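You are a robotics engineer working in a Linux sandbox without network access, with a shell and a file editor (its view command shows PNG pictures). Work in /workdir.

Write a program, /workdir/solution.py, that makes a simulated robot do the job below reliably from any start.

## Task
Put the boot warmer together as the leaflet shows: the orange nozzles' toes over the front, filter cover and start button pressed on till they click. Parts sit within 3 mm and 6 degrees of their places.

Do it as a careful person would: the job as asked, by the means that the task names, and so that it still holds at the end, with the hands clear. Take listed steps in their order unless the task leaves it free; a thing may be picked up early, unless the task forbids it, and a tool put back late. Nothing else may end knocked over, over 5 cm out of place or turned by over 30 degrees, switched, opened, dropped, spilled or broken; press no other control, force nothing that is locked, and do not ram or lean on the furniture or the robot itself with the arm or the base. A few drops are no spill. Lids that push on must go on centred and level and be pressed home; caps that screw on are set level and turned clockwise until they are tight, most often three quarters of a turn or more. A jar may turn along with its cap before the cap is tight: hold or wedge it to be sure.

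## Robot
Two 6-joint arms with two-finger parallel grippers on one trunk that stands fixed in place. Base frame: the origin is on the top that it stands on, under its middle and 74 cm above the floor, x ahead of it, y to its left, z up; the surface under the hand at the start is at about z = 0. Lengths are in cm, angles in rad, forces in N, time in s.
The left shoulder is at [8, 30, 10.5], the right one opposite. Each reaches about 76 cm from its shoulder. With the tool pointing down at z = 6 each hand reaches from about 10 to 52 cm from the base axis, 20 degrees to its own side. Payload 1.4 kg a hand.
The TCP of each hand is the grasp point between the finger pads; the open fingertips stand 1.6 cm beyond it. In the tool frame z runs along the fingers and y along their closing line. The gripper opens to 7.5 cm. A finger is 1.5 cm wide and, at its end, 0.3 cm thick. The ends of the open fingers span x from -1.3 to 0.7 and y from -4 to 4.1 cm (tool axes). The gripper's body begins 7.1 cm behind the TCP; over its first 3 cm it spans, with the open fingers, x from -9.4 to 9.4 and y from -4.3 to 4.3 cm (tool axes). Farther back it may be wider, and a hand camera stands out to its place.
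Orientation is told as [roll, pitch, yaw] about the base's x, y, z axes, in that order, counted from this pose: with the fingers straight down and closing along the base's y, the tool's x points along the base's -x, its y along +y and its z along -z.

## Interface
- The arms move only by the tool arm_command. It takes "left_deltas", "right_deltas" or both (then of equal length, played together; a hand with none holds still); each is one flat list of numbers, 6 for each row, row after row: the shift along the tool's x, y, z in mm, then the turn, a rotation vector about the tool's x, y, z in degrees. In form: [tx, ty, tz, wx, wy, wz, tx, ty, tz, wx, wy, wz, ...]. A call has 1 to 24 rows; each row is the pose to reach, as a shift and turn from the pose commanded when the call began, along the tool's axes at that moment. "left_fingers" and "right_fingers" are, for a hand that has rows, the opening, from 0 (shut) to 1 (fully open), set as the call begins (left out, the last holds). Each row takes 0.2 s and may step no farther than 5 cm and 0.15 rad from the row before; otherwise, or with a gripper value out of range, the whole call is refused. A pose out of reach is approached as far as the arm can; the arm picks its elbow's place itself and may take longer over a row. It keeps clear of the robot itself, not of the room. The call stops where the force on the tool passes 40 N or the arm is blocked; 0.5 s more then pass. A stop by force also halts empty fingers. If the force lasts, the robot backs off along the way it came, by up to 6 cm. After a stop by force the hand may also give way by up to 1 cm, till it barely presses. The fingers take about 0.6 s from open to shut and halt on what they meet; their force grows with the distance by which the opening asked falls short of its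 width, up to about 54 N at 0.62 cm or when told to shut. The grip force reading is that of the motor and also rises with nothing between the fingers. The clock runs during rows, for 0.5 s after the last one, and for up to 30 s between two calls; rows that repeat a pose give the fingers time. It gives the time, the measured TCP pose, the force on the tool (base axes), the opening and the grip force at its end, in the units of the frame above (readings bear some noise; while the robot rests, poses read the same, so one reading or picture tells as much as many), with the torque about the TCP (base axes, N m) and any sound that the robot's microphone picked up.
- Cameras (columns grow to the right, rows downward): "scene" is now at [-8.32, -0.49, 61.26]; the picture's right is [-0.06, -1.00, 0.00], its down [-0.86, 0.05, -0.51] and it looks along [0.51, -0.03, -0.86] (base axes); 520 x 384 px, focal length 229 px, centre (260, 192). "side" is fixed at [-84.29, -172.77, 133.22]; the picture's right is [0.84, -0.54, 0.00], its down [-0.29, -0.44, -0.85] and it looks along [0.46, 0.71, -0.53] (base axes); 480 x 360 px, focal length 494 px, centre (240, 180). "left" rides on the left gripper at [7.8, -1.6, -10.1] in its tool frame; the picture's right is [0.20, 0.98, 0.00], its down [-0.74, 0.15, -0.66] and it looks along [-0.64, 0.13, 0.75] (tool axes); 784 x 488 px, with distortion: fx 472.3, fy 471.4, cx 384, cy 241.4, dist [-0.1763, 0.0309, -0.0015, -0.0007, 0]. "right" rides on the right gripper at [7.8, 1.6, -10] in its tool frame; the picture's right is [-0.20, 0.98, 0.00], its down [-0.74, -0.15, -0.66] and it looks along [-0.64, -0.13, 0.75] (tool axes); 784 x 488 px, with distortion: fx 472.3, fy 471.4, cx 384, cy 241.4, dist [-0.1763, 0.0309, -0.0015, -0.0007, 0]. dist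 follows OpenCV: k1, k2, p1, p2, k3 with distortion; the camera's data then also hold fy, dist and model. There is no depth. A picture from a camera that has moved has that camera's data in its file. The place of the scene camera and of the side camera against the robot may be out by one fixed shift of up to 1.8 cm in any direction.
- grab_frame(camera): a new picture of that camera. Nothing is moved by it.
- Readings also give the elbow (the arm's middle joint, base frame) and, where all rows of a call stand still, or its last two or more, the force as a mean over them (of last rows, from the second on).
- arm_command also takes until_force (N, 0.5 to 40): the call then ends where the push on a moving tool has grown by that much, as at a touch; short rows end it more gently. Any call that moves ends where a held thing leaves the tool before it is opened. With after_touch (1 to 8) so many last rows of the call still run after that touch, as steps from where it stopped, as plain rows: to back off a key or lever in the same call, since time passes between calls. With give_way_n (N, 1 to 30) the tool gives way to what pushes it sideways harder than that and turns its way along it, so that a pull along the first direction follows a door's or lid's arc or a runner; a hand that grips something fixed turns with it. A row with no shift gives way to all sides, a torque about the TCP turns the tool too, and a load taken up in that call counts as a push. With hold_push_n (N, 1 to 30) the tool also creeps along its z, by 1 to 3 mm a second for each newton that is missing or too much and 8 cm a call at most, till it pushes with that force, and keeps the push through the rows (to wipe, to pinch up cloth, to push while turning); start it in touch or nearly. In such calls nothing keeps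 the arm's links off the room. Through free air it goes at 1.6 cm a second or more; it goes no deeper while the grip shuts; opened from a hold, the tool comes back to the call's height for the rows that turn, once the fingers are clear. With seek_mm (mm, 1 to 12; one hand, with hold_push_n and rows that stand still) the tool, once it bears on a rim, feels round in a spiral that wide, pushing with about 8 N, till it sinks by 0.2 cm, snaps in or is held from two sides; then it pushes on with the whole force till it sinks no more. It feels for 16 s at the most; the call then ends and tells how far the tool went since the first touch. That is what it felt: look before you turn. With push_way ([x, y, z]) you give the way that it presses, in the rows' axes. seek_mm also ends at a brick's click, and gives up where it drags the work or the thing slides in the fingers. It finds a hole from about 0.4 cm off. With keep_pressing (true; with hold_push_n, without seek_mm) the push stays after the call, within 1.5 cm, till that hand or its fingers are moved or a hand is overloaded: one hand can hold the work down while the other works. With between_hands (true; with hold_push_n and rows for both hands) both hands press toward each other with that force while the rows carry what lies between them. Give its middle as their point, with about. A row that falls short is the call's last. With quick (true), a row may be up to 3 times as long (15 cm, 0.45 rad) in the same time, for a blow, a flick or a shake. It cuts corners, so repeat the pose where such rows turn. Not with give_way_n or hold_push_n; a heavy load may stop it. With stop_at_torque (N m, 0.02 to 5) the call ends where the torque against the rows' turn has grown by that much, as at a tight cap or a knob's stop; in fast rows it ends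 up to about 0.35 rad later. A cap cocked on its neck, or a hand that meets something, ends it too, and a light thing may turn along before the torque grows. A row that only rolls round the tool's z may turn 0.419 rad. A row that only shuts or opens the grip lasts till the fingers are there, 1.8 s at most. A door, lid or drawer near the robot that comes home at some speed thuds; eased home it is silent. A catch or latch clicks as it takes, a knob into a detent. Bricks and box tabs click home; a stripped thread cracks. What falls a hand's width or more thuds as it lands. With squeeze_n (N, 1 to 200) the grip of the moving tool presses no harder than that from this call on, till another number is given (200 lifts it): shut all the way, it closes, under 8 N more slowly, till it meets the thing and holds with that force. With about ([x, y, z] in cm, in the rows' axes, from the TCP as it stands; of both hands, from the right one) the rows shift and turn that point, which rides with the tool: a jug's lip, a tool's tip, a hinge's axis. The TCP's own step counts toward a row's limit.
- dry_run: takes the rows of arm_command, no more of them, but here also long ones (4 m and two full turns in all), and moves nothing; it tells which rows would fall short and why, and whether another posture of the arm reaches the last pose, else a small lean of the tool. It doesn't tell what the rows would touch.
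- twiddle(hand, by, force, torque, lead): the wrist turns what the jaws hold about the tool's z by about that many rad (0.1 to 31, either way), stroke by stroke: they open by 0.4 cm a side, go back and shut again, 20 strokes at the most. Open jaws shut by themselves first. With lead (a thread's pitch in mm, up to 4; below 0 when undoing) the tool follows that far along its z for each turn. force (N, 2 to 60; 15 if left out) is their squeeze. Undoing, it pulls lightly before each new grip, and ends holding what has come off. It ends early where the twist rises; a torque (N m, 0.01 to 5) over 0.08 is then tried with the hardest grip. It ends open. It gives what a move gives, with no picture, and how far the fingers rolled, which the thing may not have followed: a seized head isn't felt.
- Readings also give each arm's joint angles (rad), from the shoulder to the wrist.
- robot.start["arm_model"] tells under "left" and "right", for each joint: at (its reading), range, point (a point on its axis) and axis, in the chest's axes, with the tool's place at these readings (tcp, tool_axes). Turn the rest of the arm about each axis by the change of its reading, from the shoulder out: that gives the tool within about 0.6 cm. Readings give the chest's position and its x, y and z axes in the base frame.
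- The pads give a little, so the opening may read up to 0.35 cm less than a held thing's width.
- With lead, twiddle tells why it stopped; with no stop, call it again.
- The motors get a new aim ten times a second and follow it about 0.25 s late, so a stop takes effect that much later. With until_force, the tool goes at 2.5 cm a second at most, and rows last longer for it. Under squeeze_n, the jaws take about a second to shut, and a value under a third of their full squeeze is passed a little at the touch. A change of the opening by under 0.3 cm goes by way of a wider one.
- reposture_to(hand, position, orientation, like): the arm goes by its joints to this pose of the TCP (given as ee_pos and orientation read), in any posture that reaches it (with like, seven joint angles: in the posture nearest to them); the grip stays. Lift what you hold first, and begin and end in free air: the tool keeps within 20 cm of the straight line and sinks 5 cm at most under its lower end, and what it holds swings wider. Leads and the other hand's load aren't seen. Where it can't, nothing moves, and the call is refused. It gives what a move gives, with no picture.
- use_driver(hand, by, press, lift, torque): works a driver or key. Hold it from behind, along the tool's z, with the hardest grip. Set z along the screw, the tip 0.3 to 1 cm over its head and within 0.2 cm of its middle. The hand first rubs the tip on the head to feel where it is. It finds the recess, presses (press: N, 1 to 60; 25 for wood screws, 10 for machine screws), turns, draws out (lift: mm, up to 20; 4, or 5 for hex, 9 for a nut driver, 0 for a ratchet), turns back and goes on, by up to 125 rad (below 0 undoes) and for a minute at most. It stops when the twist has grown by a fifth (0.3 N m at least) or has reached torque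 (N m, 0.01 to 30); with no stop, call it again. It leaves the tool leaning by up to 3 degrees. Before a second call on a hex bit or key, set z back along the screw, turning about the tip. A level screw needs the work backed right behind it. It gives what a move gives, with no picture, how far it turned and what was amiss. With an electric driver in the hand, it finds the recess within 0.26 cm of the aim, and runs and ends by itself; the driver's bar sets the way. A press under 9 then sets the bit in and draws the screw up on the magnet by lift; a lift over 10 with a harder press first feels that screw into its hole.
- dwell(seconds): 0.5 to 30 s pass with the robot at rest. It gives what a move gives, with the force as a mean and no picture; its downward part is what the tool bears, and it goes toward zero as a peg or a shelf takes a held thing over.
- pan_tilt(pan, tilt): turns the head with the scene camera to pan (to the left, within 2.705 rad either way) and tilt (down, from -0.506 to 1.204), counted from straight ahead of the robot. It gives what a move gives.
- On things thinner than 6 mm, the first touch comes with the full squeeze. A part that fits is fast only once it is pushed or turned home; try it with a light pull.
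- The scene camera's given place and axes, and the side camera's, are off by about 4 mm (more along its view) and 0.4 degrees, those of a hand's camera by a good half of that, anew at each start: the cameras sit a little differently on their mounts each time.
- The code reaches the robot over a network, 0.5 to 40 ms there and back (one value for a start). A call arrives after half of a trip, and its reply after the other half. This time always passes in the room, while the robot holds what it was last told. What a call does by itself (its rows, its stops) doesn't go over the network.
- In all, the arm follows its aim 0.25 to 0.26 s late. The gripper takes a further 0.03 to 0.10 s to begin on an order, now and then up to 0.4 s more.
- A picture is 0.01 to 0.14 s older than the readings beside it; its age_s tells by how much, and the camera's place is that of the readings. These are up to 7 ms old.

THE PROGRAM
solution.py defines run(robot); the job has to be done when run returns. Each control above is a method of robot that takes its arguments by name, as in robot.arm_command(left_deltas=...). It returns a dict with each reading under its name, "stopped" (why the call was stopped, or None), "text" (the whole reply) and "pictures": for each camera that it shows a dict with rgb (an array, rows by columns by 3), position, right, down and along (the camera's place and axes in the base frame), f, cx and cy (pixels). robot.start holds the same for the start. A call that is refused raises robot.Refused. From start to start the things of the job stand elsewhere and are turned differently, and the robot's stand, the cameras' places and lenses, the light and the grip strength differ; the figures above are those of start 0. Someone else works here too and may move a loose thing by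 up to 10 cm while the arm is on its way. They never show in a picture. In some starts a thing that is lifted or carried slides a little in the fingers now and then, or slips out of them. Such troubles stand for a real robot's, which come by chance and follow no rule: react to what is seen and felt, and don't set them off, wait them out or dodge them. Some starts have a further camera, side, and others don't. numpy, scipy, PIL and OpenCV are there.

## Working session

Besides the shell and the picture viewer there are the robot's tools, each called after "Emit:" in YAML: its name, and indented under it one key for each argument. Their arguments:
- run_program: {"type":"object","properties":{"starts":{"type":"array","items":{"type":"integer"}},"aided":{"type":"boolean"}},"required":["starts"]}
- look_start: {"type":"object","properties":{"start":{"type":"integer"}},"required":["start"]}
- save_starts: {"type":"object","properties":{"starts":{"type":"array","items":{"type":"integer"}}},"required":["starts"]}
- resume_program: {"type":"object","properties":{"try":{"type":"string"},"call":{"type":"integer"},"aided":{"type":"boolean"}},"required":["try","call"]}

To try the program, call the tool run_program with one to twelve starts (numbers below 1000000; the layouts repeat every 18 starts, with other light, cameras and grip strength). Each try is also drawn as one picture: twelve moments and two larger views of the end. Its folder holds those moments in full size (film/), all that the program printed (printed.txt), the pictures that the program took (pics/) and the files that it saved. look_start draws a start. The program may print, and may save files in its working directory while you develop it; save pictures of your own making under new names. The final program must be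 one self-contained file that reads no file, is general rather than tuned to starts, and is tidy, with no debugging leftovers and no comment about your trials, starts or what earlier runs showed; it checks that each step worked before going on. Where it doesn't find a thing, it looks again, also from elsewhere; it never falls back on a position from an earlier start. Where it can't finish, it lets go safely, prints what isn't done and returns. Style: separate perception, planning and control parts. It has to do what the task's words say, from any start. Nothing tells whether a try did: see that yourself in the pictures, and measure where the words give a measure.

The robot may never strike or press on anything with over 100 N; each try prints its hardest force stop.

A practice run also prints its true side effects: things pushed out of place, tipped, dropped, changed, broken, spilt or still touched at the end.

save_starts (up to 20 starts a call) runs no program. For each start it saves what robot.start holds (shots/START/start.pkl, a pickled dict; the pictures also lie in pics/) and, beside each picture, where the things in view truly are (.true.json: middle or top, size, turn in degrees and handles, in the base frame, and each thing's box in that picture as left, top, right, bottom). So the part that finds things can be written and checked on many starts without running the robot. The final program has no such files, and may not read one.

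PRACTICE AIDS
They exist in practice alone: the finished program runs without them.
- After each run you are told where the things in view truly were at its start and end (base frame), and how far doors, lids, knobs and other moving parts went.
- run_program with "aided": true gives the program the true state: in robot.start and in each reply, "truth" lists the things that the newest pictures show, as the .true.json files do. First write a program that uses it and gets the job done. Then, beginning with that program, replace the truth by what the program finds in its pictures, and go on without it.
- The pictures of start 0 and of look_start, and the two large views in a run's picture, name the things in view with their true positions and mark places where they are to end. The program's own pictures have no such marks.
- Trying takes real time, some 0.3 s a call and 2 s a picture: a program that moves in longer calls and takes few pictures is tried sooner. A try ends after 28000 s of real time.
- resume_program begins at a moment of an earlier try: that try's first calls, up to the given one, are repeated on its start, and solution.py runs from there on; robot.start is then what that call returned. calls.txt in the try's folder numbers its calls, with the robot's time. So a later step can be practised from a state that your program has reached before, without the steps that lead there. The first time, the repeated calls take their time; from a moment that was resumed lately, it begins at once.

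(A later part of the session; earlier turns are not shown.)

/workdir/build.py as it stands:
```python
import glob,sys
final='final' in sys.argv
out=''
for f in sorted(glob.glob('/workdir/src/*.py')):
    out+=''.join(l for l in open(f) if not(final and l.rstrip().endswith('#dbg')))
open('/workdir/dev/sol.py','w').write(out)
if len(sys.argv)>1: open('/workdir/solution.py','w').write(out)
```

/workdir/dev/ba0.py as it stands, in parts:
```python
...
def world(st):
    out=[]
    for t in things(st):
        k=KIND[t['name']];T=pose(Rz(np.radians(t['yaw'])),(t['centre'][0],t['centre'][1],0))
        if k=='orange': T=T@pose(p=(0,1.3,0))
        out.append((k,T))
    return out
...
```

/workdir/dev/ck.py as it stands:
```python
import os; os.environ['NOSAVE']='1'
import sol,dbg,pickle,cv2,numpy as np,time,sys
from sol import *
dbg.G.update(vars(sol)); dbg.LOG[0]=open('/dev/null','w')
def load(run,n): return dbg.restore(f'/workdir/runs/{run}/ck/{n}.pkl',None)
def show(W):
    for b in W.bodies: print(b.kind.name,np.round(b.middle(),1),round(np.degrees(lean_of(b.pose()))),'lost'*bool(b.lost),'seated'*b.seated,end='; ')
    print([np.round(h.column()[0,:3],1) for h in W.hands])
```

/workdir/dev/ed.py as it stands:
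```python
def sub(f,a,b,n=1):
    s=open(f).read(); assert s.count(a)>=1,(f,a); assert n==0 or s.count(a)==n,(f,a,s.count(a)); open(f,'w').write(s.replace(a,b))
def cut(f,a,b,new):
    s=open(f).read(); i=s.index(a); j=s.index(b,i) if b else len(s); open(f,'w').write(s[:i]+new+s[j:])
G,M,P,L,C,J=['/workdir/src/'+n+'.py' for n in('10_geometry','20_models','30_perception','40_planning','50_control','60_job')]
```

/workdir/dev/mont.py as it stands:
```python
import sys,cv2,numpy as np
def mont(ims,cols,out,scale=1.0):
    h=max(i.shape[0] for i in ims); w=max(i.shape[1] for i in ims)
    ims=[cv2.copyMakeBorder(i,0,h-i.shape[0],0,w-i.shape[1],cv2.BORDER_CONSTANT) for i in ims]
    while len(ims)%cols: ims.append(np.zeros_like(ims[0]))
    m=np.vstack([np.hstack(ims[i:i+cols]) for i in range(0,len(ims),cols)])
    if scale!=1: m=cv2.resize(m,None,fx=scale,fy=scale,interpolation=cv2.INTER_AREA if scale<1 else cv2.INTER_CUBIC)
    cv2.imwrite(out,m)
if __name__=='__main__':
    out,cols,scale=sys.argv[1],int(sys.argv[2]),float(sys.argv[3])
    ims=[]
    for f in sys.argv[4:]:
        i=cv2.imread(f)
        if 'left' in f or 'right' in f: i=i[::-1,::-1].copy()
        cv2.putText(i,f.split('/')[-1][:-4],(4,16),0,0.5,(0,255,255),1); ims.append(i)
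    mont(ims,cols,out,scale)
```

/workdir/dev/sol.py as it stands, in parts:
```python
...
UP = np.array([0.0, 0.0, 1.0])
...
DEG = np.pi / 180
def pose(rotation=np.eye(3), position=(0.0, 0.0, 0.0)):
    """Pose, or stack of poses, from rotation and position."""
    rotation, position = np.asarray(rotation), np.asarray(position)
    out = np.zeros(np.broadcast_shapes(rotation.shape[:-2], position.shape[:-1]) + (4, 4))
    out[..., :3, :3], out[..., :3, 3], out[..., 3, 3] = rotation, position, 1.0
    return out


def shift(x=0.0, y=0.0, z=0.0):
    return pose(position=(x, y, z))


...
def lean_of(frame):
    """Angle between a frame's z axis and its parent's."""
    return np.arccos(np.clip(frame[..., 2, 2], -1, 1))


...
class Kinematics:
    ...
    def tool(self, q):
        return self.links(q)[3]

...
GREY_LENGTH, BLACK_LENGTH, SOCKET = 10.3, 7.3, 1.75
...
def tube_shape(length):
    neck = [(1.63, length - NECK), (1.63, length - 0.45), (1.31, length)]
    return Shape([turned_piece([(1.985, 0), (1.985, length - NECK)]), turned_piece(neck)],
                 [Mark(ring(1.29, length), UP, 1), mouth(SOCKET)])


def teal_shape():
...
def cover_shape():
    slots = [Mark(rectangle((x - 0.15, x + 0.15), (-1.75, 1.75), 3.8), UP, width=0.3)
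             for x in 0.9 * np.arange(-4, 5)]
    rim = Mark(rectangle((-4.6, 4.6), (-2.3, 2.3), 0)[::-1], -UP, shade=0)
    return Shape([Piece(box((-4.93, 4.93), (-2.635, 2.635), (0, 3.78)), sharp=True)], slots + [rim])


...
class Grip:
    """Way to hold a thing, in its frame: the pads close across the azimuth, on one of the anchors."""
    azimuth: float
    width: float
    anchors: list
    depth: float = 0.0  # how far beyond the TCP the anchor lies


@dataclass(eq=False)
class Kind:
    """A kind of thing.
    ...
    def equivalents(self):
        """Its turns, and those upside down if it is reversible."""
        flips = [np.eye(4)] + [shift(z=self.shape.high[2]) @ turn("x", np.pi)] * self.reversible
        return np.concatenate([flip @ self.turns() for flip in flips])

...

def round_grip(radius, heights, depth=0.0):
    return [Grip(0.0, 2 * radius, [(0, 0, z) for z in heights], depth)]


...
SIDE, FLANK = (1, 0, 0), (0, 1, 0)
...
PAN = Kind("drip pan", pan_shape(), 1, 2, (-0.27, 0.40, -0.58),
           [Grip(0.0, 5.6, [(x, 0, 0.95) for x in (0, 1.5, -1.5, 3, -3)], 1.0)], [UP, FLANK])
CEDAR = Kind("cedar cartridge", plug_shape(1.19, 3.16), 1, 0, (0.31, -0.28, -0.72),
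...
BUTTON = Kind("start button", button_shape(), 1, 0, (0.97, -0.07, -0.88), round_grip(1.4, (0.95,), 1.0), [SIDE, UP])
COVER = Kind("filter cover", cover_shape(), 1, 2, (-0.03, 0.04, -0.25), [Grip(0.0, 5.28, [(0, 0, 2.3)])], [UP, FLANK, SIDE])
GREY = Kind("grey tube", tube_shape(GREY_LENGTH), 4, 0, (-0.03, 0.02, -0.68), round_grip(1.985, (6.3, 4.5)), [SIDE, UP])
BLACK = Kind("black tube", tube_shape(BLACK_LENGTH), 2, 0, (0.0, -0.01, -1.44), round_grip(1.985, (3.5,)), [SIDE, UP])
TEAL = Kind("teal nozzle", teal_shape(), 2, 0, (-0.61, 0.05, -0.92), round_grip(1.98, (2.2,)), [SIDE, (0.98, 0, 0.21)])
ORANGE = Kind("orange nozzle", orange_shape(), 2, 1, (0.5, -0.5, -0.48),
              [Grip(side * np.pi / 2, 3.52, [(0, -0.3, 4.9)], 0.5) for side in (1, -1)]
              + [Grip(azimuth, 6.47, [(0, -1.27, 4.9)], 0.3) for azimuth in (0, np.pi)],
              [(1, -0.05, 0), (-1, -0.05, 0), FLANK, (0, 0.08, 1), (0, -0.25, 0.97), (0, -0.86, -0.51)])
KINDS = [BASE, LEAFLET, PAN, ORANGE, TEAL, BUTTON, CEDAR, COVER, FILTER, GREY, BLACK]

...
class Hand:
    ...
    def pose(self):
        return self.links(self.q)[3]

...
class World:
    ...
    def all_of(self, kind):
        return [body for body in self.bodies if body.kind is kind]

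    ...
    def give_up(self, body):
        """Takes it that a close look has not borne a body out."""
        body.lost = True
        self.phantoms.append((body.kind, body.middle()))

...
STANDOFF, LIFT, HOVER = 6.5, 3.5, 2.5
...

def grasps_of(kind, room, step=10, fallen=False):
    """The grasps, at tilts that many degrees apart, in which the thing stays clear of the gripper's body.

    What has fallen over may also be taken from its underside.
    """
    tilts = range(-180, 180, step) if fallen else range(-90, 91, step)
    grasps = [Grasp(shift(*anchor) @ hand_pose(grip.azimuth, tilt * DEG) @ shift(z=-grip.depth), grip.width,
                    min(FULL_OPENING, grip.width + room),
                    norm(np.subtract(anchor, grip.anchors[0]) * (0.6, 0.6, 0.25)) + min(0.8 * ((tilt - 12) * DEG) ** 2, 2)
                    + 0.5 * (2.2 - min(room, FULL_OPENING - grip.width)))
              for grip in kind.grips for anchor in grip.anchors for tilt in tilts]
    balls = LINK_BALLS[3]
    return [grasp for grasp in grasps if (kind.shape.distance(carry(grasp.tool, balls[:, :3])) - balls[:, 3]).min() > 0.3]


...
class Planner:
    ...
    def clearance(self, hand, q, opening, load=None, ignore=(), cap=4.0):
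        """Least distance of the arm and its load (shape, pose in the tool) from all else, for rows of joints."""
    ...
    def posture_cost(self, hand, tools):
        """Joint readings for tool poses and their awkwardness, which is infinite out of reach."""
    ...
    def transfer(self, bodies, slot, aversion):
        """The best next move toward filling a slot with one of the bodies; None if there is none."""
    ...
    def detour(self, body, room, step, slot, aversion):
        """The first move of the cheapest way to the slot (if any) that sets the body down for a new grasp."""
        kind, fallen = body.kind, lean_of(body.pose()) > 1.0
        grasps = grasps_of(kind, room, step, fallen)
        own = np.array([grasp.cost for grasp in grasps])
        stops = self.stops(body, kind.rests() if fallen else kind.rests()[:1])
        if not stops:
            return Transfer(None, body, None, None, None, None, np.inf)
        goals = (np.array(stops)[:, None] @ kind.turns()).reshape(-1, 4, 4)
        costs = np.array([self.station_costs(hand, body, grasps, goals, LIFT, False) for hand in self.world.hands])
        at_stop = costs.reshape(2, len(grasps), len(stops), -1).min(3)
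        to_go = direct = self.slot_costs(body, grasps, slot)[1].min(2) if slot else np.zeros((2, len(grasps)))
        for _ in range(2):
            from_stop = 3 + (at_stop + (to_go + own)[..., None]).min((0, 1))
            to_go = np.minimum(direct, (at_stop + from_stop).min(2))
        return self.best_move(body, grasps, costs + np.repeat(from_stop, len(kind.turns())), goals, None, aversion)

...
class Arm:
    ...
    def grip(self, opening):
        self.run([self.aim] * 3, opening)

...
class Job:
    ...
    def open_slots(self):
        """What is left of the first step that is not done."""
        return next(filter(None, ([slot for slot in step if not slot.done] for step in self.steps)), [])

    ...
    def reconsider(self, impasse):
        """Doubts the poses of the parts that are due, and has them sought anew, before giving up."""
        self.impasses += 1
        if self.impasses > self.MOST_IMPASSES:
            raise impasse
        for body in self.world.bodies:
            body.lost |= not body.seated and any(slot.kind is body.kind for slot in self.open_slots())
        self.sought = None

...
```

Emit:
run_program:
  starts: [147,148,150,153]
  aided: true

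```text
start 147: the program ran to its end; ended at 128 s after 44 calls; force stops 0; side effects: none; picture: runs/021_start147/film.png
truly, at the start (base frame, cm): boot warmer base middle [26.1, 3.2, 3.6], turned 157.0 degrees; drip pan middle [37.8, 26.9, 0.8], turned 0.0 degrees; long grey tube middle [16.7, 25.8, 5.2], turned 24.0 degrees; long grey tube middle [45.4, 48.0, 5.2], turned -82.0 degrees; long grey tube middle [43.6, -15.6, 5.2], turned 140.0 degrees; long grey tube middle [28.0, -23.7, 5.2], turned 77.0 degrees; short black tube middle [13.1, 47.6, 3.7], turned -138.0 degrees; orange boot nozzle middle [21.4, 36.8, 3.2], turned -99.0 degrees; teal glove nozzle middle [36.2, 36.8, 3.4], turned -87.0 degrees; short black tube middle [42.8, -44.4, 3.7], turned 139.0 degrees; orange boot nozzle middle [39.2, -23.6, 3.2], turned -100.0 degrees; teal glove nozzle middle [34.5, -15.9, 3.4], turned 99.0 degrees; air filter middle [21.6, -14.6, 1.6], turned -120.0 degrees; cedar cartridge middle [48.8, -24.1, 1.6], turned -51.0 degrees; filter cover middle [25.2, -32.4, 1.9], turned -9.0 degrees; start button middle [28.7, 37.8, 0.9], turned -63.0 degrees
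truly, at the end (base frame, cm): boot warmer base middle [26.1, 3.2, 3.6], turned 157.0 degrees; drip pan middle [23.6, 3.6, 7.0], turned -23.0 degrees; long grey tube middle [16.7, 25.8, 5.2], turned 24.0 degrees; long grey tube middle [45.4, 48.0, 5.2], turned -82.0 degrees; long grey tube middle [43.6, -15.6, 5.2], turned 140.0 degrees; long grey tube middle [28.0, -23.7, 5.2], turned 77.0 degrees; short black tube middle [13.1, 47.6, 3.7], turned -138.0 degrees; orange boot nozzle middle [21.4, 36.8, 3.2], turned -99.0 degrees; teal glove nozzle middle [36.2, 36.8, 3.4], turned -87.0 degrees; short black tube middle [42.8, -44.4, 3.7], turned 139.0 degrees; orange boot nozzle middle [39.2, -23.6, 3.2], turned -100.0 degrees; teal glove nozzle middle [34.5, -15.9, 3.4], turned 99.0 degrees; air filter middle [21.6, -14.6, 1.6], turned -120.0 degrees; cedar cartridge middle [48.8, -24.1, 1.6], turned -51.0 degrees; filter cover middle [25.2, -32.4, 1.9], turned -9.0 degrees; start button middle [28.7, 37.8, 0.9], turned -63.0 degrees
FAULT hover drip pan.
Setback: fault injected.
The drip pan has fallen.
Cannot go on: there is no way to take the drip pan to its place.
Not done: drip pan, cedar cartridge, air filter, start button, filter cover, grey tube, grey tube, grey tube, grey tube, teal nozzle, teal nozzle, black tube, black tube, orange nozzle, orange nozzle.

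start 148: the program ran to its end; ended at 184 s after 81 calls; force stops 0; side effects: none; picture: runs/021_start148/film.png
truly, at the start (base frame, cm): boot warmer base middle [40.0, 7.3, 3.6], turned -91.0 degrees; drip pan middle [37.6, 28.1, 0.8], turned 0.0 degrees; long grey tube middle [48.3, 35.7, 5.2], turned 42.0 degrees; long grey tube middle [22.3, 19.9, 5.2], turned -11.0 degrees; long grey tube middle [43.3, -14.5, 5.2], turned 71.0 degrees; long grey tube middle [28.6, -39.4, 5.2], turned -124.0 degrees; short black tube middle [54.8, 50.6, 3.7], turned 37.0 degrees; orange boot nozzle middle [21.8, 36.3, 3.2], turned -113.0 degrees; teal glove nozzle middle [36.9, 35.3, 3.4], turned -92.0 degrees; short black tube middle [45.3, -38.7, 3.7], turned 28.0 degrees; orange boot nozzle middle [41.8, -24.5, 3.2], turned -50.0 degrees; teal glove nozzle middle [33.8, -16.3, 3.4], turned -18.0 degrees; air filter middle [18.3, -8.2, 1.6], turned -123.0 degrees; cedar cartridge middle [57.9, -25.7, 1.6], turned -9.0 degrees; filter cover middle [19.3, -26.0, 1.9], turned -24.0 degrees; start button middle [32.2, 43.4, 0.9], turned -78.0 degrees
truly, at the end (base frame, cm): boot warmer base middle [40.0, 7.3, 3.6], turned -91.0 degrees; drip pan middle [39.6, 5.4, 6.8], turned 89.0 degrees; long grey tube middle [48.3, 35.9, 5.2], turned 42.0 degrees; long grey tube middle [22.3, 19.9, 5.2], turned -11.0 degrees; long grey tube middle [25.5, -11.9, 5.2], turned 97.0 degrees; long grey tube middle [28.6, -39.4, 5.2], turned -124.0 degrees; short black tube middle [54.8, 50.6, 3.7], turned 37.0 degrees; orange boot nozzle middle [21.8, 36.3, 3.2], turned -113.0 degrees; teal glove nozzle middle [36.9, 35.3, 3.4], turned -92.0 degrees;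 short black tube middle [45.3, -38.7, 3.7], turned 28.0 degrees; orange boot nozzle middle [41.8, -24.5, 3.2], turned -50.0 degrees; teal glove nozzle middle [19.2, 3.2, 3.4], turned 39.0 degrees; air filter middle [18.3, -8.2, 1.6], turned -123.0 degrees; cedar cartridge middle [57.9, -25.7, 1.6], turned -9.0 degrees; filter cover middle [19.3, -26.0, 1.9], turned -24.0 degrees; start button middle [32.2, 43.4, 0.9], turned -78.0 degrees
FAULT hover drip pan.
Setback: fault injected.
The drip pan has fallen.
Cannot go on: there is no way to take the drip pan to its place.
Not done: drip pan, cedar cartridge, air filter, start button, filter cover, grey tube, grey tube, grey tube, grey tube, teal nozzle, teal nozzle, black tube, black tube, orange nozzle, orange nozzle.

start 150: the program ran to its end; ended at 280 s after 143 calls; force stops 0; side effects: none; picture: runs/021_start150/film.png
truly, at the start (base frame, cm): boot warmer base middle [18.9, 4.1, 3.6], turned 80.0 degrees; drip pan middle [31.9, 25.7, 0.8], turned -2.0 degrees; long grey tube middle [61.3, 41.6, 5.2], turned 158.0 degrees; long grey tube middle [33.1, 52.9, 5.2], turned -170.0 degrees; long grey tube middle [51.8, -32.8, 5.2], turned 90.0 degrees; long grey tube middle [40.8, 1.1, 5.2], turned -144.0 degrees; short black tube middle [41.5, 14.5, 3.7], turned 22.0 degrees; orange boot nozzle middle [24.6, 34.6, 3.2], turned -95.0 degrees; teal glove nozzle middle [37.5, 40.4, 3.4], turned 48.0 degrees; short black tube middle [41.1, -37.1, 3.7], turned 103.0 degrees; orange boot nozzle middle [41.4, -27.7, 3.2], turned -97.0 degrees; teal glove nozzle middle [40.9, -6.0, 3.4], turned -64.0 degrees; air filter middle [32.7, -16.5, 1.6], turned -119.0 degrees; cedar cartridge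 middle [14.6, -22.6, 1.6], turned -115.0 degrees; filter cover middle [23.2, -28.3, 1.9], turned 13.0 degrees; start button middle [29.7, 41.4, 0.9], turned -120.0 degrees
truly, at the end (base frame, cm): boot warmer base middle [18.9, 4.1, 3.6], turned 80.0 degrees; drip pan middle [14.7, 4.8, 5.8], turned -100.0 degrees; long grey tube middle [61.3, 41.6, 5.2], turned 158.0 degrees; long grey tube middle [33.1, 52.9, 5.2], turned -170.0 degrees; long grey tube middle [51.8, -32.8, 5.2], turned 90.0 degrees; long grey tube middle [40.8, 1.1, 5.2], turned -144.0 degrees; short black tube middle [41.5, 14.5, 3.7], turned 22.0 degrees; orange boot nozzle middle [24.6, 34.6, 3.2], turned -95.0 degrees; teal glove nozzle middle [37.5, 40.4, 3.4], turned 48.0 degrees; short black tube middle [41.1, -37.1, 3.7], turned 103.0 degrees; orange boot nozzle middle [41.4, -27.7, 3.2], turned -97.0 degrees; teal glove nozzle middle [40.9, -6.0, 3.4], turned -64.0 degrees; air filter middle [22.0, -5.8, 6.6], turned -91.0 degrees; cedar cartridge middle [22.8, -1.3, 6.6], turned -171.0 degrees; filter cover middle [22.4, -3.6, 6.9], turned 80.0 degrees; start button middle [24.9, 17.9, 5.9], turned 139.0 degrees
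FAULT hover start button.
Setback: fault injected.
The start button has fallen.
Cannot go on: there is no way to take the start button to its place.
Not done: start button, grey tube, grey tube, grey tube, grey tube, teal nozzle, teal nozzle, black tube, black tube, orange nozzle, orange nozzle.

start 153: the program ran to its end; ended at 649 s after 298 calls; force stops 0; side effects: none; picture: runs/021_start153/film.png
truly, at the start (base frame, cm): boot warmer base middle [34.5, -9.7, 3.6], turned -91.0 degrees; drip pan middle [34.2, 11.8, 0.8], turned -1.0 degrees; long grey tube middle [16.7, 31.0, 5.2], turned 81.0 degrees; long grey tube middle [2.0, 15.9, 5.2], turned 115.0 degrees; long grey tube middle [39.7, -31.6, 5.2], turned -69.0 degrees; long grey tube middle [41.6, -45.0, 5.2], turned -14.0 degrees; short black tube middle [40.0, 22.9, 3.7], turned 163.0 degrees; orange boot nozzle middle [30.0, 21.0, 3.2], turned -66.0 degrees; teal glove nozzle middle [21.0, 23.9, 3.4], turned -68.0 degrees; short black tube middle [30.8, -51.0, 3.7], turned 26.0 degrees; orange boot nozzle middle [34.2, -38.6, 3.2], turned -85.0 degrees; teal glove nozzle middle [29.6, -32.3, 3.4], turned -102.0 degrees; air filter middle [16.0, -24.9, 1.6], turned -111.0 degrees; cedar cartridge middle [6.1, -6.6, 1.6], turned -139.0 degrees; filter cover middle [19.9, -48.7, 1.9], turned -4.0 degrees; start button middle [31.3, 34.6, 0.9], turned 34.0 degrees
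truly, at the end (base frame, cm): boot warmer base middle [34.5, -9.7, 3.6], turned -91.0 degrees; drip pan middle [38.7, -9.6, 5.8], turned 89.0 degrees; long grey tube middle [16.7, 31.0, 5.2], turned 81.0 degrees; long grey tube middle [2.0, 15.9, 5.2], turned 115.0 degrees; long grey tube middle [29.5, -22.5, 7.0], turned -72.0 degrees; long grey tube middle [14.7, -35.6, 2.0], turned -39.0 degrees; short black tube middle [40.0, 22.9, 3.7], turned 163.0 degrees; orange boot nozzle middle [30.0, 21.0, 3.2], turned -66.0 degrees; teal glove nozzle middle [21.0, 23.9, 3.4], turned -68.0 degrees; short black tube middle [30.8, -51.0, 3.7], turned 26.0 degrees; orange boot nozzle middle [34.2, -38.6, 3.2], turned -85.0 degrees; teal glove nozzle middle [42.0, -31.4, 3.4], turned -120.0 degrees; air filter middle [29.9, -0.5, 6.6], turned 64.0 degrees; cedar cartridge middle [29.9, -4.9, 6.6], turned 150.0 degrees; filter cover middle [29.8, -2.6, 6.9], turned 89.0 degrees; start button middle [29.3, -19.1, 5.9], turned 4.0 degrees
Setback: the drip pan has moved.
FAULT hover grey tube.
Setback: fault injected.
The grey tube has fallen.
FAULT hover grey tube.
Setback: fault injected.
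The grey tube has fallen.
Cannot go on: there is no way to take the grey tube to its place.
Not done: grey tube, grey tube, grey tube, grey tube, teal nozzle, teal nozzle, black tube, black tube, orange nozzle, orange nozzle.
```

```bash
cd /workdir; for r in 147 148 150 153; do echo == $r; awk '/FAULT/{f=1} f' runs/021_start$r/log.txt | grep -v " n[0-9]* \[" | grep -v CHECKP | sed -E 's/(LOOK [0-9]+ [a-z]+).*\| err/\1/' | cut -c1-200 | head -40; done
```

```text
== 147
FAULT hover drip pan up 1.0 tilt 10
SETBACK fault injected
#36 LOOK 10 scene base[ 0.11  0.09 -0.14]t0/0.0 pan[-0.23 -1.1  -6.22]t28/0.0 LOST:pan
FOUND black[13.2 47.9  3.6]t0 MISSING ['drip pan']
#38 LOOK 11 left base[ 0.11  0.08 -0.15]t0/0.0 pan[-0.23 -1.1  -6.22]t28/0.0 LOST:pan
FOUND pan[22.3  4.2  6.9]t155 MISSING []
IMPASSE there is no way to take the drip pan to its place
#40 LOOK 12 scene base[ 0.13  0.1  -0.15]t0/0.0 LOST:pan
FOUND MISSING ['drip pan']
#42 LOOK 13 left base[ 0.13  0.09 -0.15]t0/0.0 LOST:pan
FOUND pan[23.7  3.6  6.9]t26 MISSING []
IMPASSE there is no way to take the drip pan to its place
#44 LOOK 14 scene base[ 0.14  0.1  -0.15]t0/0.0
IMPASSE there is no way to take the drip pan to its place
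== 148
FAULT hover drip pan up 1.0 tilt 7
SETBACK fault injected
#36 LOOK 10 scene base[ 0.1  -0.03 -0.15]t0/0.1 pan[ 0.52 -0.14 -6.02]t21/0.0 LOST:pan
FOUND MISSING ['drip pan']
#38 LOOK 11 left base[ 0.02  0.01 -0.15]t0/0.1 pan[ 0.52 -0.14 -6.02]t21/0.0 LOST:pan
FOUND pan[39.6  5.4  6.8]t21 MISSING []
TRANSFER grey tube right at [ 43.4 -14.5   0. ] -> table [ 25.5 -12.    0. ] lean 0 tilt 10 wide 5.4 cost 3.8 real 108s
#41 LOOK 12 right base[ 0.03  0.01 -0.16]t0/0.0
#43 LOOK 13 right base[ 0.03  0.01 -0.16]t0/0.0
#47 LOOK 14 right base[ 0.02  0.01 -0.16]t0/0.0 grey[-0.11  0.05  0.07]t0/0.5
#49 LOOK 15 right base[ 0.02 -0.   -0.16]t0/0.1 grey[-0.08 -0.09  0.15]t1/0.3
#55 LOOK 16 right base[ 0.02 -0.02 -0.16]t0/0.1
#58 LOOK 17 scene base[ 0.04 -0.01 -0.16]t0/0.1
TRANSFER teal nozzle right at [ 33.8 -16.3  -0. ] -> table [19.5  3.   0. ] lean 0 tilt 10 wide 5.4 cost 3.8 real 161s
#60 LOOK 18 right base[ 0.04 -0.02 -0.16]t0/0.1
#62 LOOK 19 right base[ 0.04 -0.02 -0.16]t0/0.1
#68 LOOK 20 right base[ 0.04 -0.02 -0.16]t0/0.0 teal[-0.   -0.   -0.03]t1/0.7
#70 LOOK 21 right base[ 0.04 -0.02 -0.16]t0/0.0 teal[ 0.03 -0.1   0.14]t0/0.6
#76 LOOK 22 right base[ 0.05 -0.02 -0.16]t0/0.0
#79 LOOK 23 scene base[ 0.06 -0.02 -0.16]t0/0.0
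IMPASSE there is no way to take the drip pan to its place
#80 LOOK 24 scene base[ 0.07 -0.02 -0.16]t0/0.0
IMPASSE there is no way to take the drip pan to its place
#81 LOOK 25 scene base[ 0.07 -0.02 -0.16]t0/0.0
IMPASSE there is no way to take the drip pan to its place
== 150
FAULT hover start button up 1.0 tilt 6
SETBACK fault injected
#141 LOOK 47 scene base[ 0.07  0.12 -0.13]t0/0.1 butto[-0.03  0.22 -5.06]t0/0.0 LOST:butto
FOUND butto[27.8 19.5  1.4]t90 MISSING []
IMPASSE there is no way to take the start button to its place
#142 LOOK 48 scene base[ 0.07  0.12 -0.13]t0/0.1 butto[ 2.86  1.6  -4.5 ]t0/90.0
IMPASSE there is no way to take the start button to its place
#143 LOOK 49 scene base[ 0.07  0.12 -0.13]t0/0.1 butto[ 2.85  1.6  -4.5 ]t0/90.0
IMPASSE there is no way to take the start button to its place
== 153
FAULT hover grey tube up 1.0 tilt 8
SETBACK fault injected
#245 LOOK 82 scene base[-0.01  0.03 -0.16]t0/0.0 grey[20.93 14.07  3.15]t90/0.0 LOST:grey
FOUND MISSING ['grey tube']
#247 LOOK 83 right base[ 0.01  0.05 -0.16]t0/0.0 grey[20.93 14.07  3.15]t90/0.0 LOST:grey
FOUND grey[ 47.2 -17.6   5.2]t180 MISSING []
TRANSFER grey tube right at [ 39.8 -31.6   0. ] -> slot [ 38.6 -20.5   5.8] lean 0 tilt 20 wide 6.2 cost 0.0 real 497s
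#250 LOOK 84 right base[ 0.02  0.04 -0.16]t0/0.1 grey[25.06  4.04  3.16]t90/0.1
#252 LOOK 85 right base[ 0.01  0.03 -0.16]t0/0.1 grey[25.01  4.04  3.16]t90/0.1 LOST:grey
#258 LOOK 86 right base[ 0.01  0.03 -0.16]t0/0.1 grey[0.06 0.05 0.04]t1/0.8 grey[24.86  3.95  6.24]t90/0.8 LOST:grey
FAULT hover grey tube up 1.0 tilt 6
SETBACK fault injected
#265 LOOK 87 scene base[ 0.    0.03 -0.16]t0/0.1 grey[ 7.97  1.03 -1.85]t90/0.0 grey[22.77 14.13  3.15]t90/0.0 LOST:grey LOST:grey
FOUND MISSING ['grey tube']
#267 LOOK 88 right base[ 0.01  0.03 -0.16]t0/0.1 grey[ 7.97  1.03 -1.85]t90/0.0 grey[22.77 14.13  3.15]t90/0.0 LOST:grey LOST:grey
FOUND MISSING ['grey tube']
#270 LOOK 89 right base[ 0.02  0.04 -0.16]t0/0.1 grey[ 7.97  1.03 -1.85]t90/0.0 grey[22.77 14.13  3.15]t90/0.0 LOST:grey LOST:grey
FOUND MISSING ['grey tube']
#273 LOOK 90 left base[ 0.03  0.04 -0.16]t0/0.1 grey[ 7.97  1.03 -1.85]t90/0.0 grey[22.77 14.13  3.15]t90/0.0 LOST:grey LOST:grey
FOUND grey[ 14.7 -35.7   2. ]t90 MISSING ['grey tube']
#276 LOOK 91 right base[ 0.03  0.04 -0.16]t0/0.1 grey[-14.8  -13.24  -5.01]t90/90.0 LOST:grey
FOUND grey[ 29.6 -22.6   7.1]t90 MISSING []
TRANSFER teal nozzle right at [ 29.7 -32.3  -0. ] -> table [ 42.  -31.5   0. ] lean 0 tilt 10 wide 5.4 cost 4.0 real 675s
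#279 LOOK 92 right base[ 0.03  0.04 -0.16]t0/0.1
#281 LOOK 93 right base[ 0.03  0.04 -0.16]t0/0.1
#285 LOOK 94 right base[ 0.03  0.04 -0.16]t0/0.1 teal[ 0.1  -0.06 -0.04]t0/0.6
#287 LOOK 95 right base[ 0.03  0.04 -0.16]t0/0.1 teal[ 0.01  0.07 -0.06]t1/0.7
#293 LOOK 96 right base[ 0.03  0.03 -0.16]t0/0.1
#296 LOOK 97 scene base[ 0.02  0.03 -0.16]t0/0.1
IMPASSE there is no way to take the grey tube to its place
#297 LOOK 98 scene base[ 0.    0.04 -0.16]t0/0.1
IMPASSE there is no way to take the grey tube to its place
#298 LOOK 99 scene base[-0.    0.04 -0.16]t0/0.1
IMPASSE there is no way to take the grey tube to its place
```

```bash
cd /workdir; ls runs/021_start147/ck runs/021_start148/ck runs/021_start153/ck | tr '\n' ' '; python3 dev/mont.py v/a.jpg 3 0.42 runs/021_start147/ov/013.jpg runs/021_start148/ov/011.jpg runs/021_start153/ov/091.jpg
```

```text
runs/021_start147/ck: 33.pkl 39.pkl 4.pkl 43.pkl  runs/021_start148/ck: 33.pkl 4.pkl 55.pkl 76.pkl 79.pkl 80.pkl  runs/021_start153/ck: 103.pkl 129.pkl 158.pkl 168.pkl 216.pkl 228.pkl 242.pkl 262.pkl 293.pkl 296.pkl 297.pkl 30.pkl 4.pkl 55.pkl 
```

View /workdir/v/a.jpg

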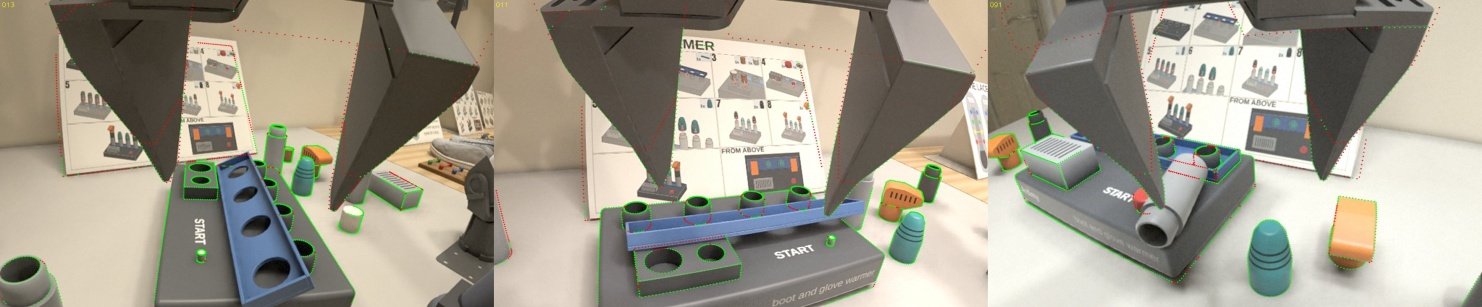

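```bash
cd /workdir/dev; cat > t_x.py <<'E'
from ck import *
np.set_printoptions(precision=2,suppress=True,linewidth=200)
for run,n,kind in (('021_start147',43,PAN),('021_start148',79,PAN),('021_start153',296,GREY)):
    job=load(run,n); W=job.world; P=job.planner
    b=[b for b in W.all_of(kind) if b.parent is W.base and not b.seated][0]; b.lost=False
    print(run,np.round(b.local[:3,3],1),round(lean_of(b.pose())/DEG))
    rows=[]
    anchors=[(x,0,z) for x in np.arange(-9,9.1,1.5) for z in (0.95,1.25)] if kind is PAN else [(0,0,z) for z in (2,3,4.5,6.3,7.5)]
    for a in anchors:
        k=replace(kind,grips=[replace(kind.grips[0],anchors=[a])]); best=(-9,)
        for g in grasps_of(k,1.1,10,kind is GREY):
            tools=b.pose()@kind.equivalents()@g.tool
            tools=tools[(np.abs(tools[:,2,1])<0.7)&(tools[:,2,2]<0.05)]
            for h in W.hands:
                if not len(tools): continue
                q,c=P.posture_cost(h,np.array([tools,tools@shift(z=-STANDOFF),shift(z=LIFT)@tools])); ok=np.isfinite(c.max(0))
                if ok.any():
                    gap=P.clearance(h,q[:,ok].reshape(-1,6),g.wide+0.4,None,[b],2.5).reshape(3,-1).min(0)
                    i=gap.argmax(); best=max(best,(round(gap[i],2),round(tools[ok][i,2,1],2)))
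        rows.append((a[0] if kind is PAN else a[2],a[2],*best))
    print(np.array([r for r in rows if len(r)==4]).T)
E
python3 t_x.py
```

```text
021_start147 [2.4 1.  6.2] 26
[[-9.   -9.   -7.5  -7.5  -6.   -6.   -4.5  -4.5  -3.   -3.   -1.5  -1.5   0.    0.    1.5   1.5   3.    3.    4.5   4.5   6.    6.    7.5   7.5   9.    9.  ]
 [ 0.95  1.25  0.95  1.25  0.95  1.25  0.95  1.25  0.95  1.25  0.95  1.25  0.95  1.25  0.95  1.25  0.95  1.25  0.95  1.25  0.95  1.25  0.95  1.25  0.95  1.25]
 [ 0.06  0.33  0.07  0.34  0.07  0.34  0.08  0.35  0.08  0.35  0.09  0.36  0.09  0.36  0.1   0.37  0.01  0.28 -0.26 -0.26 -0.28 -0.38 -0.61 -0.56 -0.18  0.09]
 [-0.43 -0.43 -0.43 -0.43 -0.43 -0.43 -0.43 -0.43 -0.43 -0.43 -0.43 -0.43 -0.43 -0.43 -0.43 -0.43 -0.43 -0.43 -0.43 -0.43 -0.43 -0.43 -0.43  0.43  0.43  0.43]]
021_start148 [ 1.9 -0.6  6. ] 21
[[-9.   -9.   -7.5  -7.5  -6.   -6.   -4.5  -4.5  -3.   -3.   -1.5  -1.5   0.    0.    1.5   1.5   3.    3.    4.5   4.5   6.    6.    7.5   7.5   9.    9.  ]
 [ 0.95  1.25  0.95  1.25  0.95  1.25  0.95  1.25  0.95  1.25  0.95  1.25  0.95  1.25  0.95  1.25  0.95  1.25  0.95  1.25  0.95  1.25  0.95  1.25  0.95  1.25]
 [-0.54 -0.6  -0.76 -0.76 -0.4  -0.49 -0.11  0.17 -0.47 -0.55 -0.62 -0.73 -0.33 -0.34 -0.28 -0.1  -0.11  0.06 -0.65 -0.5  -0.23 -0.13 -0.47 -0.56 -0.61 -0.4 ]
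 [ 0.36  0.36  0.36  0.36  0.36  0.36  0.36  0.36  0.36  0.36  0.36  0.36 -0.36 -0.36  0.36  0.36  0.36  0.36  0.36 -0.36 -0.36 -0.36 -0.36 -0.36 -0.36  0.36]]
021_start153 [11.4  0.1  7.1] 90
[[ 2.    3.    4.5   6.3   7.5 ]
 [ 2.    3.    4.5   6.3   7.5 ]
 [ 0.38 -0.03 -0.46  0.05  0.71]
 [-0.01  0.25 -0.27  0.25  0.25]]
```

```bash
cd /workdir/dev; python3 - <<'E'
from ed import *
sub(M,'''    depth: float = 0.0  # how far beyond the TCP the anchor lies
''','''    depth: float = 0.0  # how far beyond the TCP the anchor lies
    spares: list = field(default_factory=list)  # further anchors, for a thing that lies astray
''')
sub(M,'''def round_grip(radius, heights, depth=0.0):
    return [Grip(0.0, 2 * radius, [(0, 0, z) for z in heights], depth)]''','''def round_grip(radius, heights, depth=0.0, spares=()):
    return [Grip(0.0, 2 * radius, [(0, 0, z) for z in heights], depth, [(0, 0, z) for z in spares])]''')
sub(M,'''           [Grip(0.0, 5.6, [(x, 0, 0.95) for x in (0, 1.5, -1.5, 3, -3)], 1.0)], [UP, FLANK])''',
'''           [Grip(0.0, 5.6, [(x, 0, 0.95) for x in (0, 1.5, -1.5, 3, -3)], 1.0, [(x, 0, 1.3) for x in np.linspace(-6, 6, 13)])],
           [UP, FLANK])''')
sub(M,'''COVER = Kind("filter cover", cover_shape(), 1, 2, (-0.03, 0.04, -0.25), [Grip(0.0, 5.28, [(0, 0, 2.3)])], [UP, FLANK, SIDE])
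GREY = Kind("grey tube", tube_shape(GREY_LENGTH), 4, 0, (-0.03, 0.02, -0.68), round_grip(1.985, (6.3, 4.5)), [SIDE, UP])
BLACK = Kind("black tube", tube_shape(BLACK_LENGTH), 2, 0, (0.0, -0.01, -1.44), round_grip(1.985, (3.5,)), [SIDE, UP])
TEAL = Kind("teal nozzle", teal_shape(), 2, 0, (-0.61, 0.05, -0.92), round_grip(1.98, (2.2,)), [SIDE, (0.98, 0, 0.21)])
''','''COVER = Kind("filter cover", cover_shape(), 1, 2, (-0.03, 0.04, -0.25),
             [Grip(0.0, 5.28, [(0, 0, 2.3)], 0.0, [(x, 0, 3.2) for x in (-3, 0, 3)])], [UP, FLANK, SIDE])
GREY = Kind("grey tube", tube_shape(GREY_LENGTH), 4, 0, (-0.03, 0.02, -0.68),
            round_grip(1.985, (6.3, 4.5), spares=(2.0, 3.2, 7.5)), [SIDE, UP])
BLACK = Kind("black tube", tube_shape(BLACK_LENGTH), 2, 0, (0.0, -0.01, -1.44),
             round_grip(1.985, (3.5,), spares=(1.5, 4.6)), [SIDE, UP])
TEAL = Kind("teal nozzle", teal_shape(), 2, 0, (-0.61, 0.05, -0.92),
            round_grip(1.98, (2.2,), spares=(1.1,)), [SIDE, (0.98, 0, 0.21)])
''')
sub(L,'''def grasps_of(kind, room, step=10, fallen=False):''','''def grasps_of(kind, room, step=10, fallen=False, astray=False):''')
sub(L,'''    What has fallen over may also be taken from its underside.
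''','''    What has fallen over may also be taken from its underside, and what lies astray by the spare anchors.
''')
sub(L,'for anchor in grip.anchors for tilt in tilts]','for anchor in grip.anchors + grip.spares * astray for tilt in tilts]')
sub(L,'''        grasps = grasps_of(kind, room, step, fallen)
''','''        grasps = grasps_of(kind, room, step, fallen, astray=body.parent is not None or bool(fallen and room < 2))
''')
sub(J,'''            body.lost |= not body.seated and any(slot.kind is body.kind for slot in self.open_slots())
''','''            if not body.seated and any(slot.kind is body.kind for slot in self.open_slots()):
                self.world.give_up(body)
''')
E
cd ..; python3 build.py dev; grep -n "snap" runs/021_start150/log.txt | cut -c1-170; cd dev; cat > t_x.py <<'E'
from ck import *
np.set_printoptions(precision=2,suppress=True,linewidth=200)
for run,n,kind in (('021_start147',43,PAN),('021_start148',79,PAN),('021_start153',296,GREY)):
    job=load(run,n); W=job.world; P=job.planner
    for b in W.bodies: b.lost=False
    b=[b for b in W.all_of(kind) if b.parent is W.base and not b.seated][0]
    t=time.time(); T=P.transfer([b],job.open_slots()[0],job.aversion)
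    print(run,round(time.time()-t),T and (T.hand.name,T.slot is not None,T.cost,T.grasp.tool[:3,3]))
E
python3 t_x.py
```

```text
135:#121 207 r n5 [22.73 -3.14 10.49] lag [0.06 0.04 0.38] [ 0.1 -0.3 -0.3] F [2 2 3] o0.0 g30   {'heard': 'snap'}
021_start147 14 ('left', False, np.float64(4.298610454240898), array([0. , 0. , 2.3]))
021_start148 28 None
021_start153 111 ('right', False, np.float64(6.317772171144151), array([0., 0., 2.]))
```

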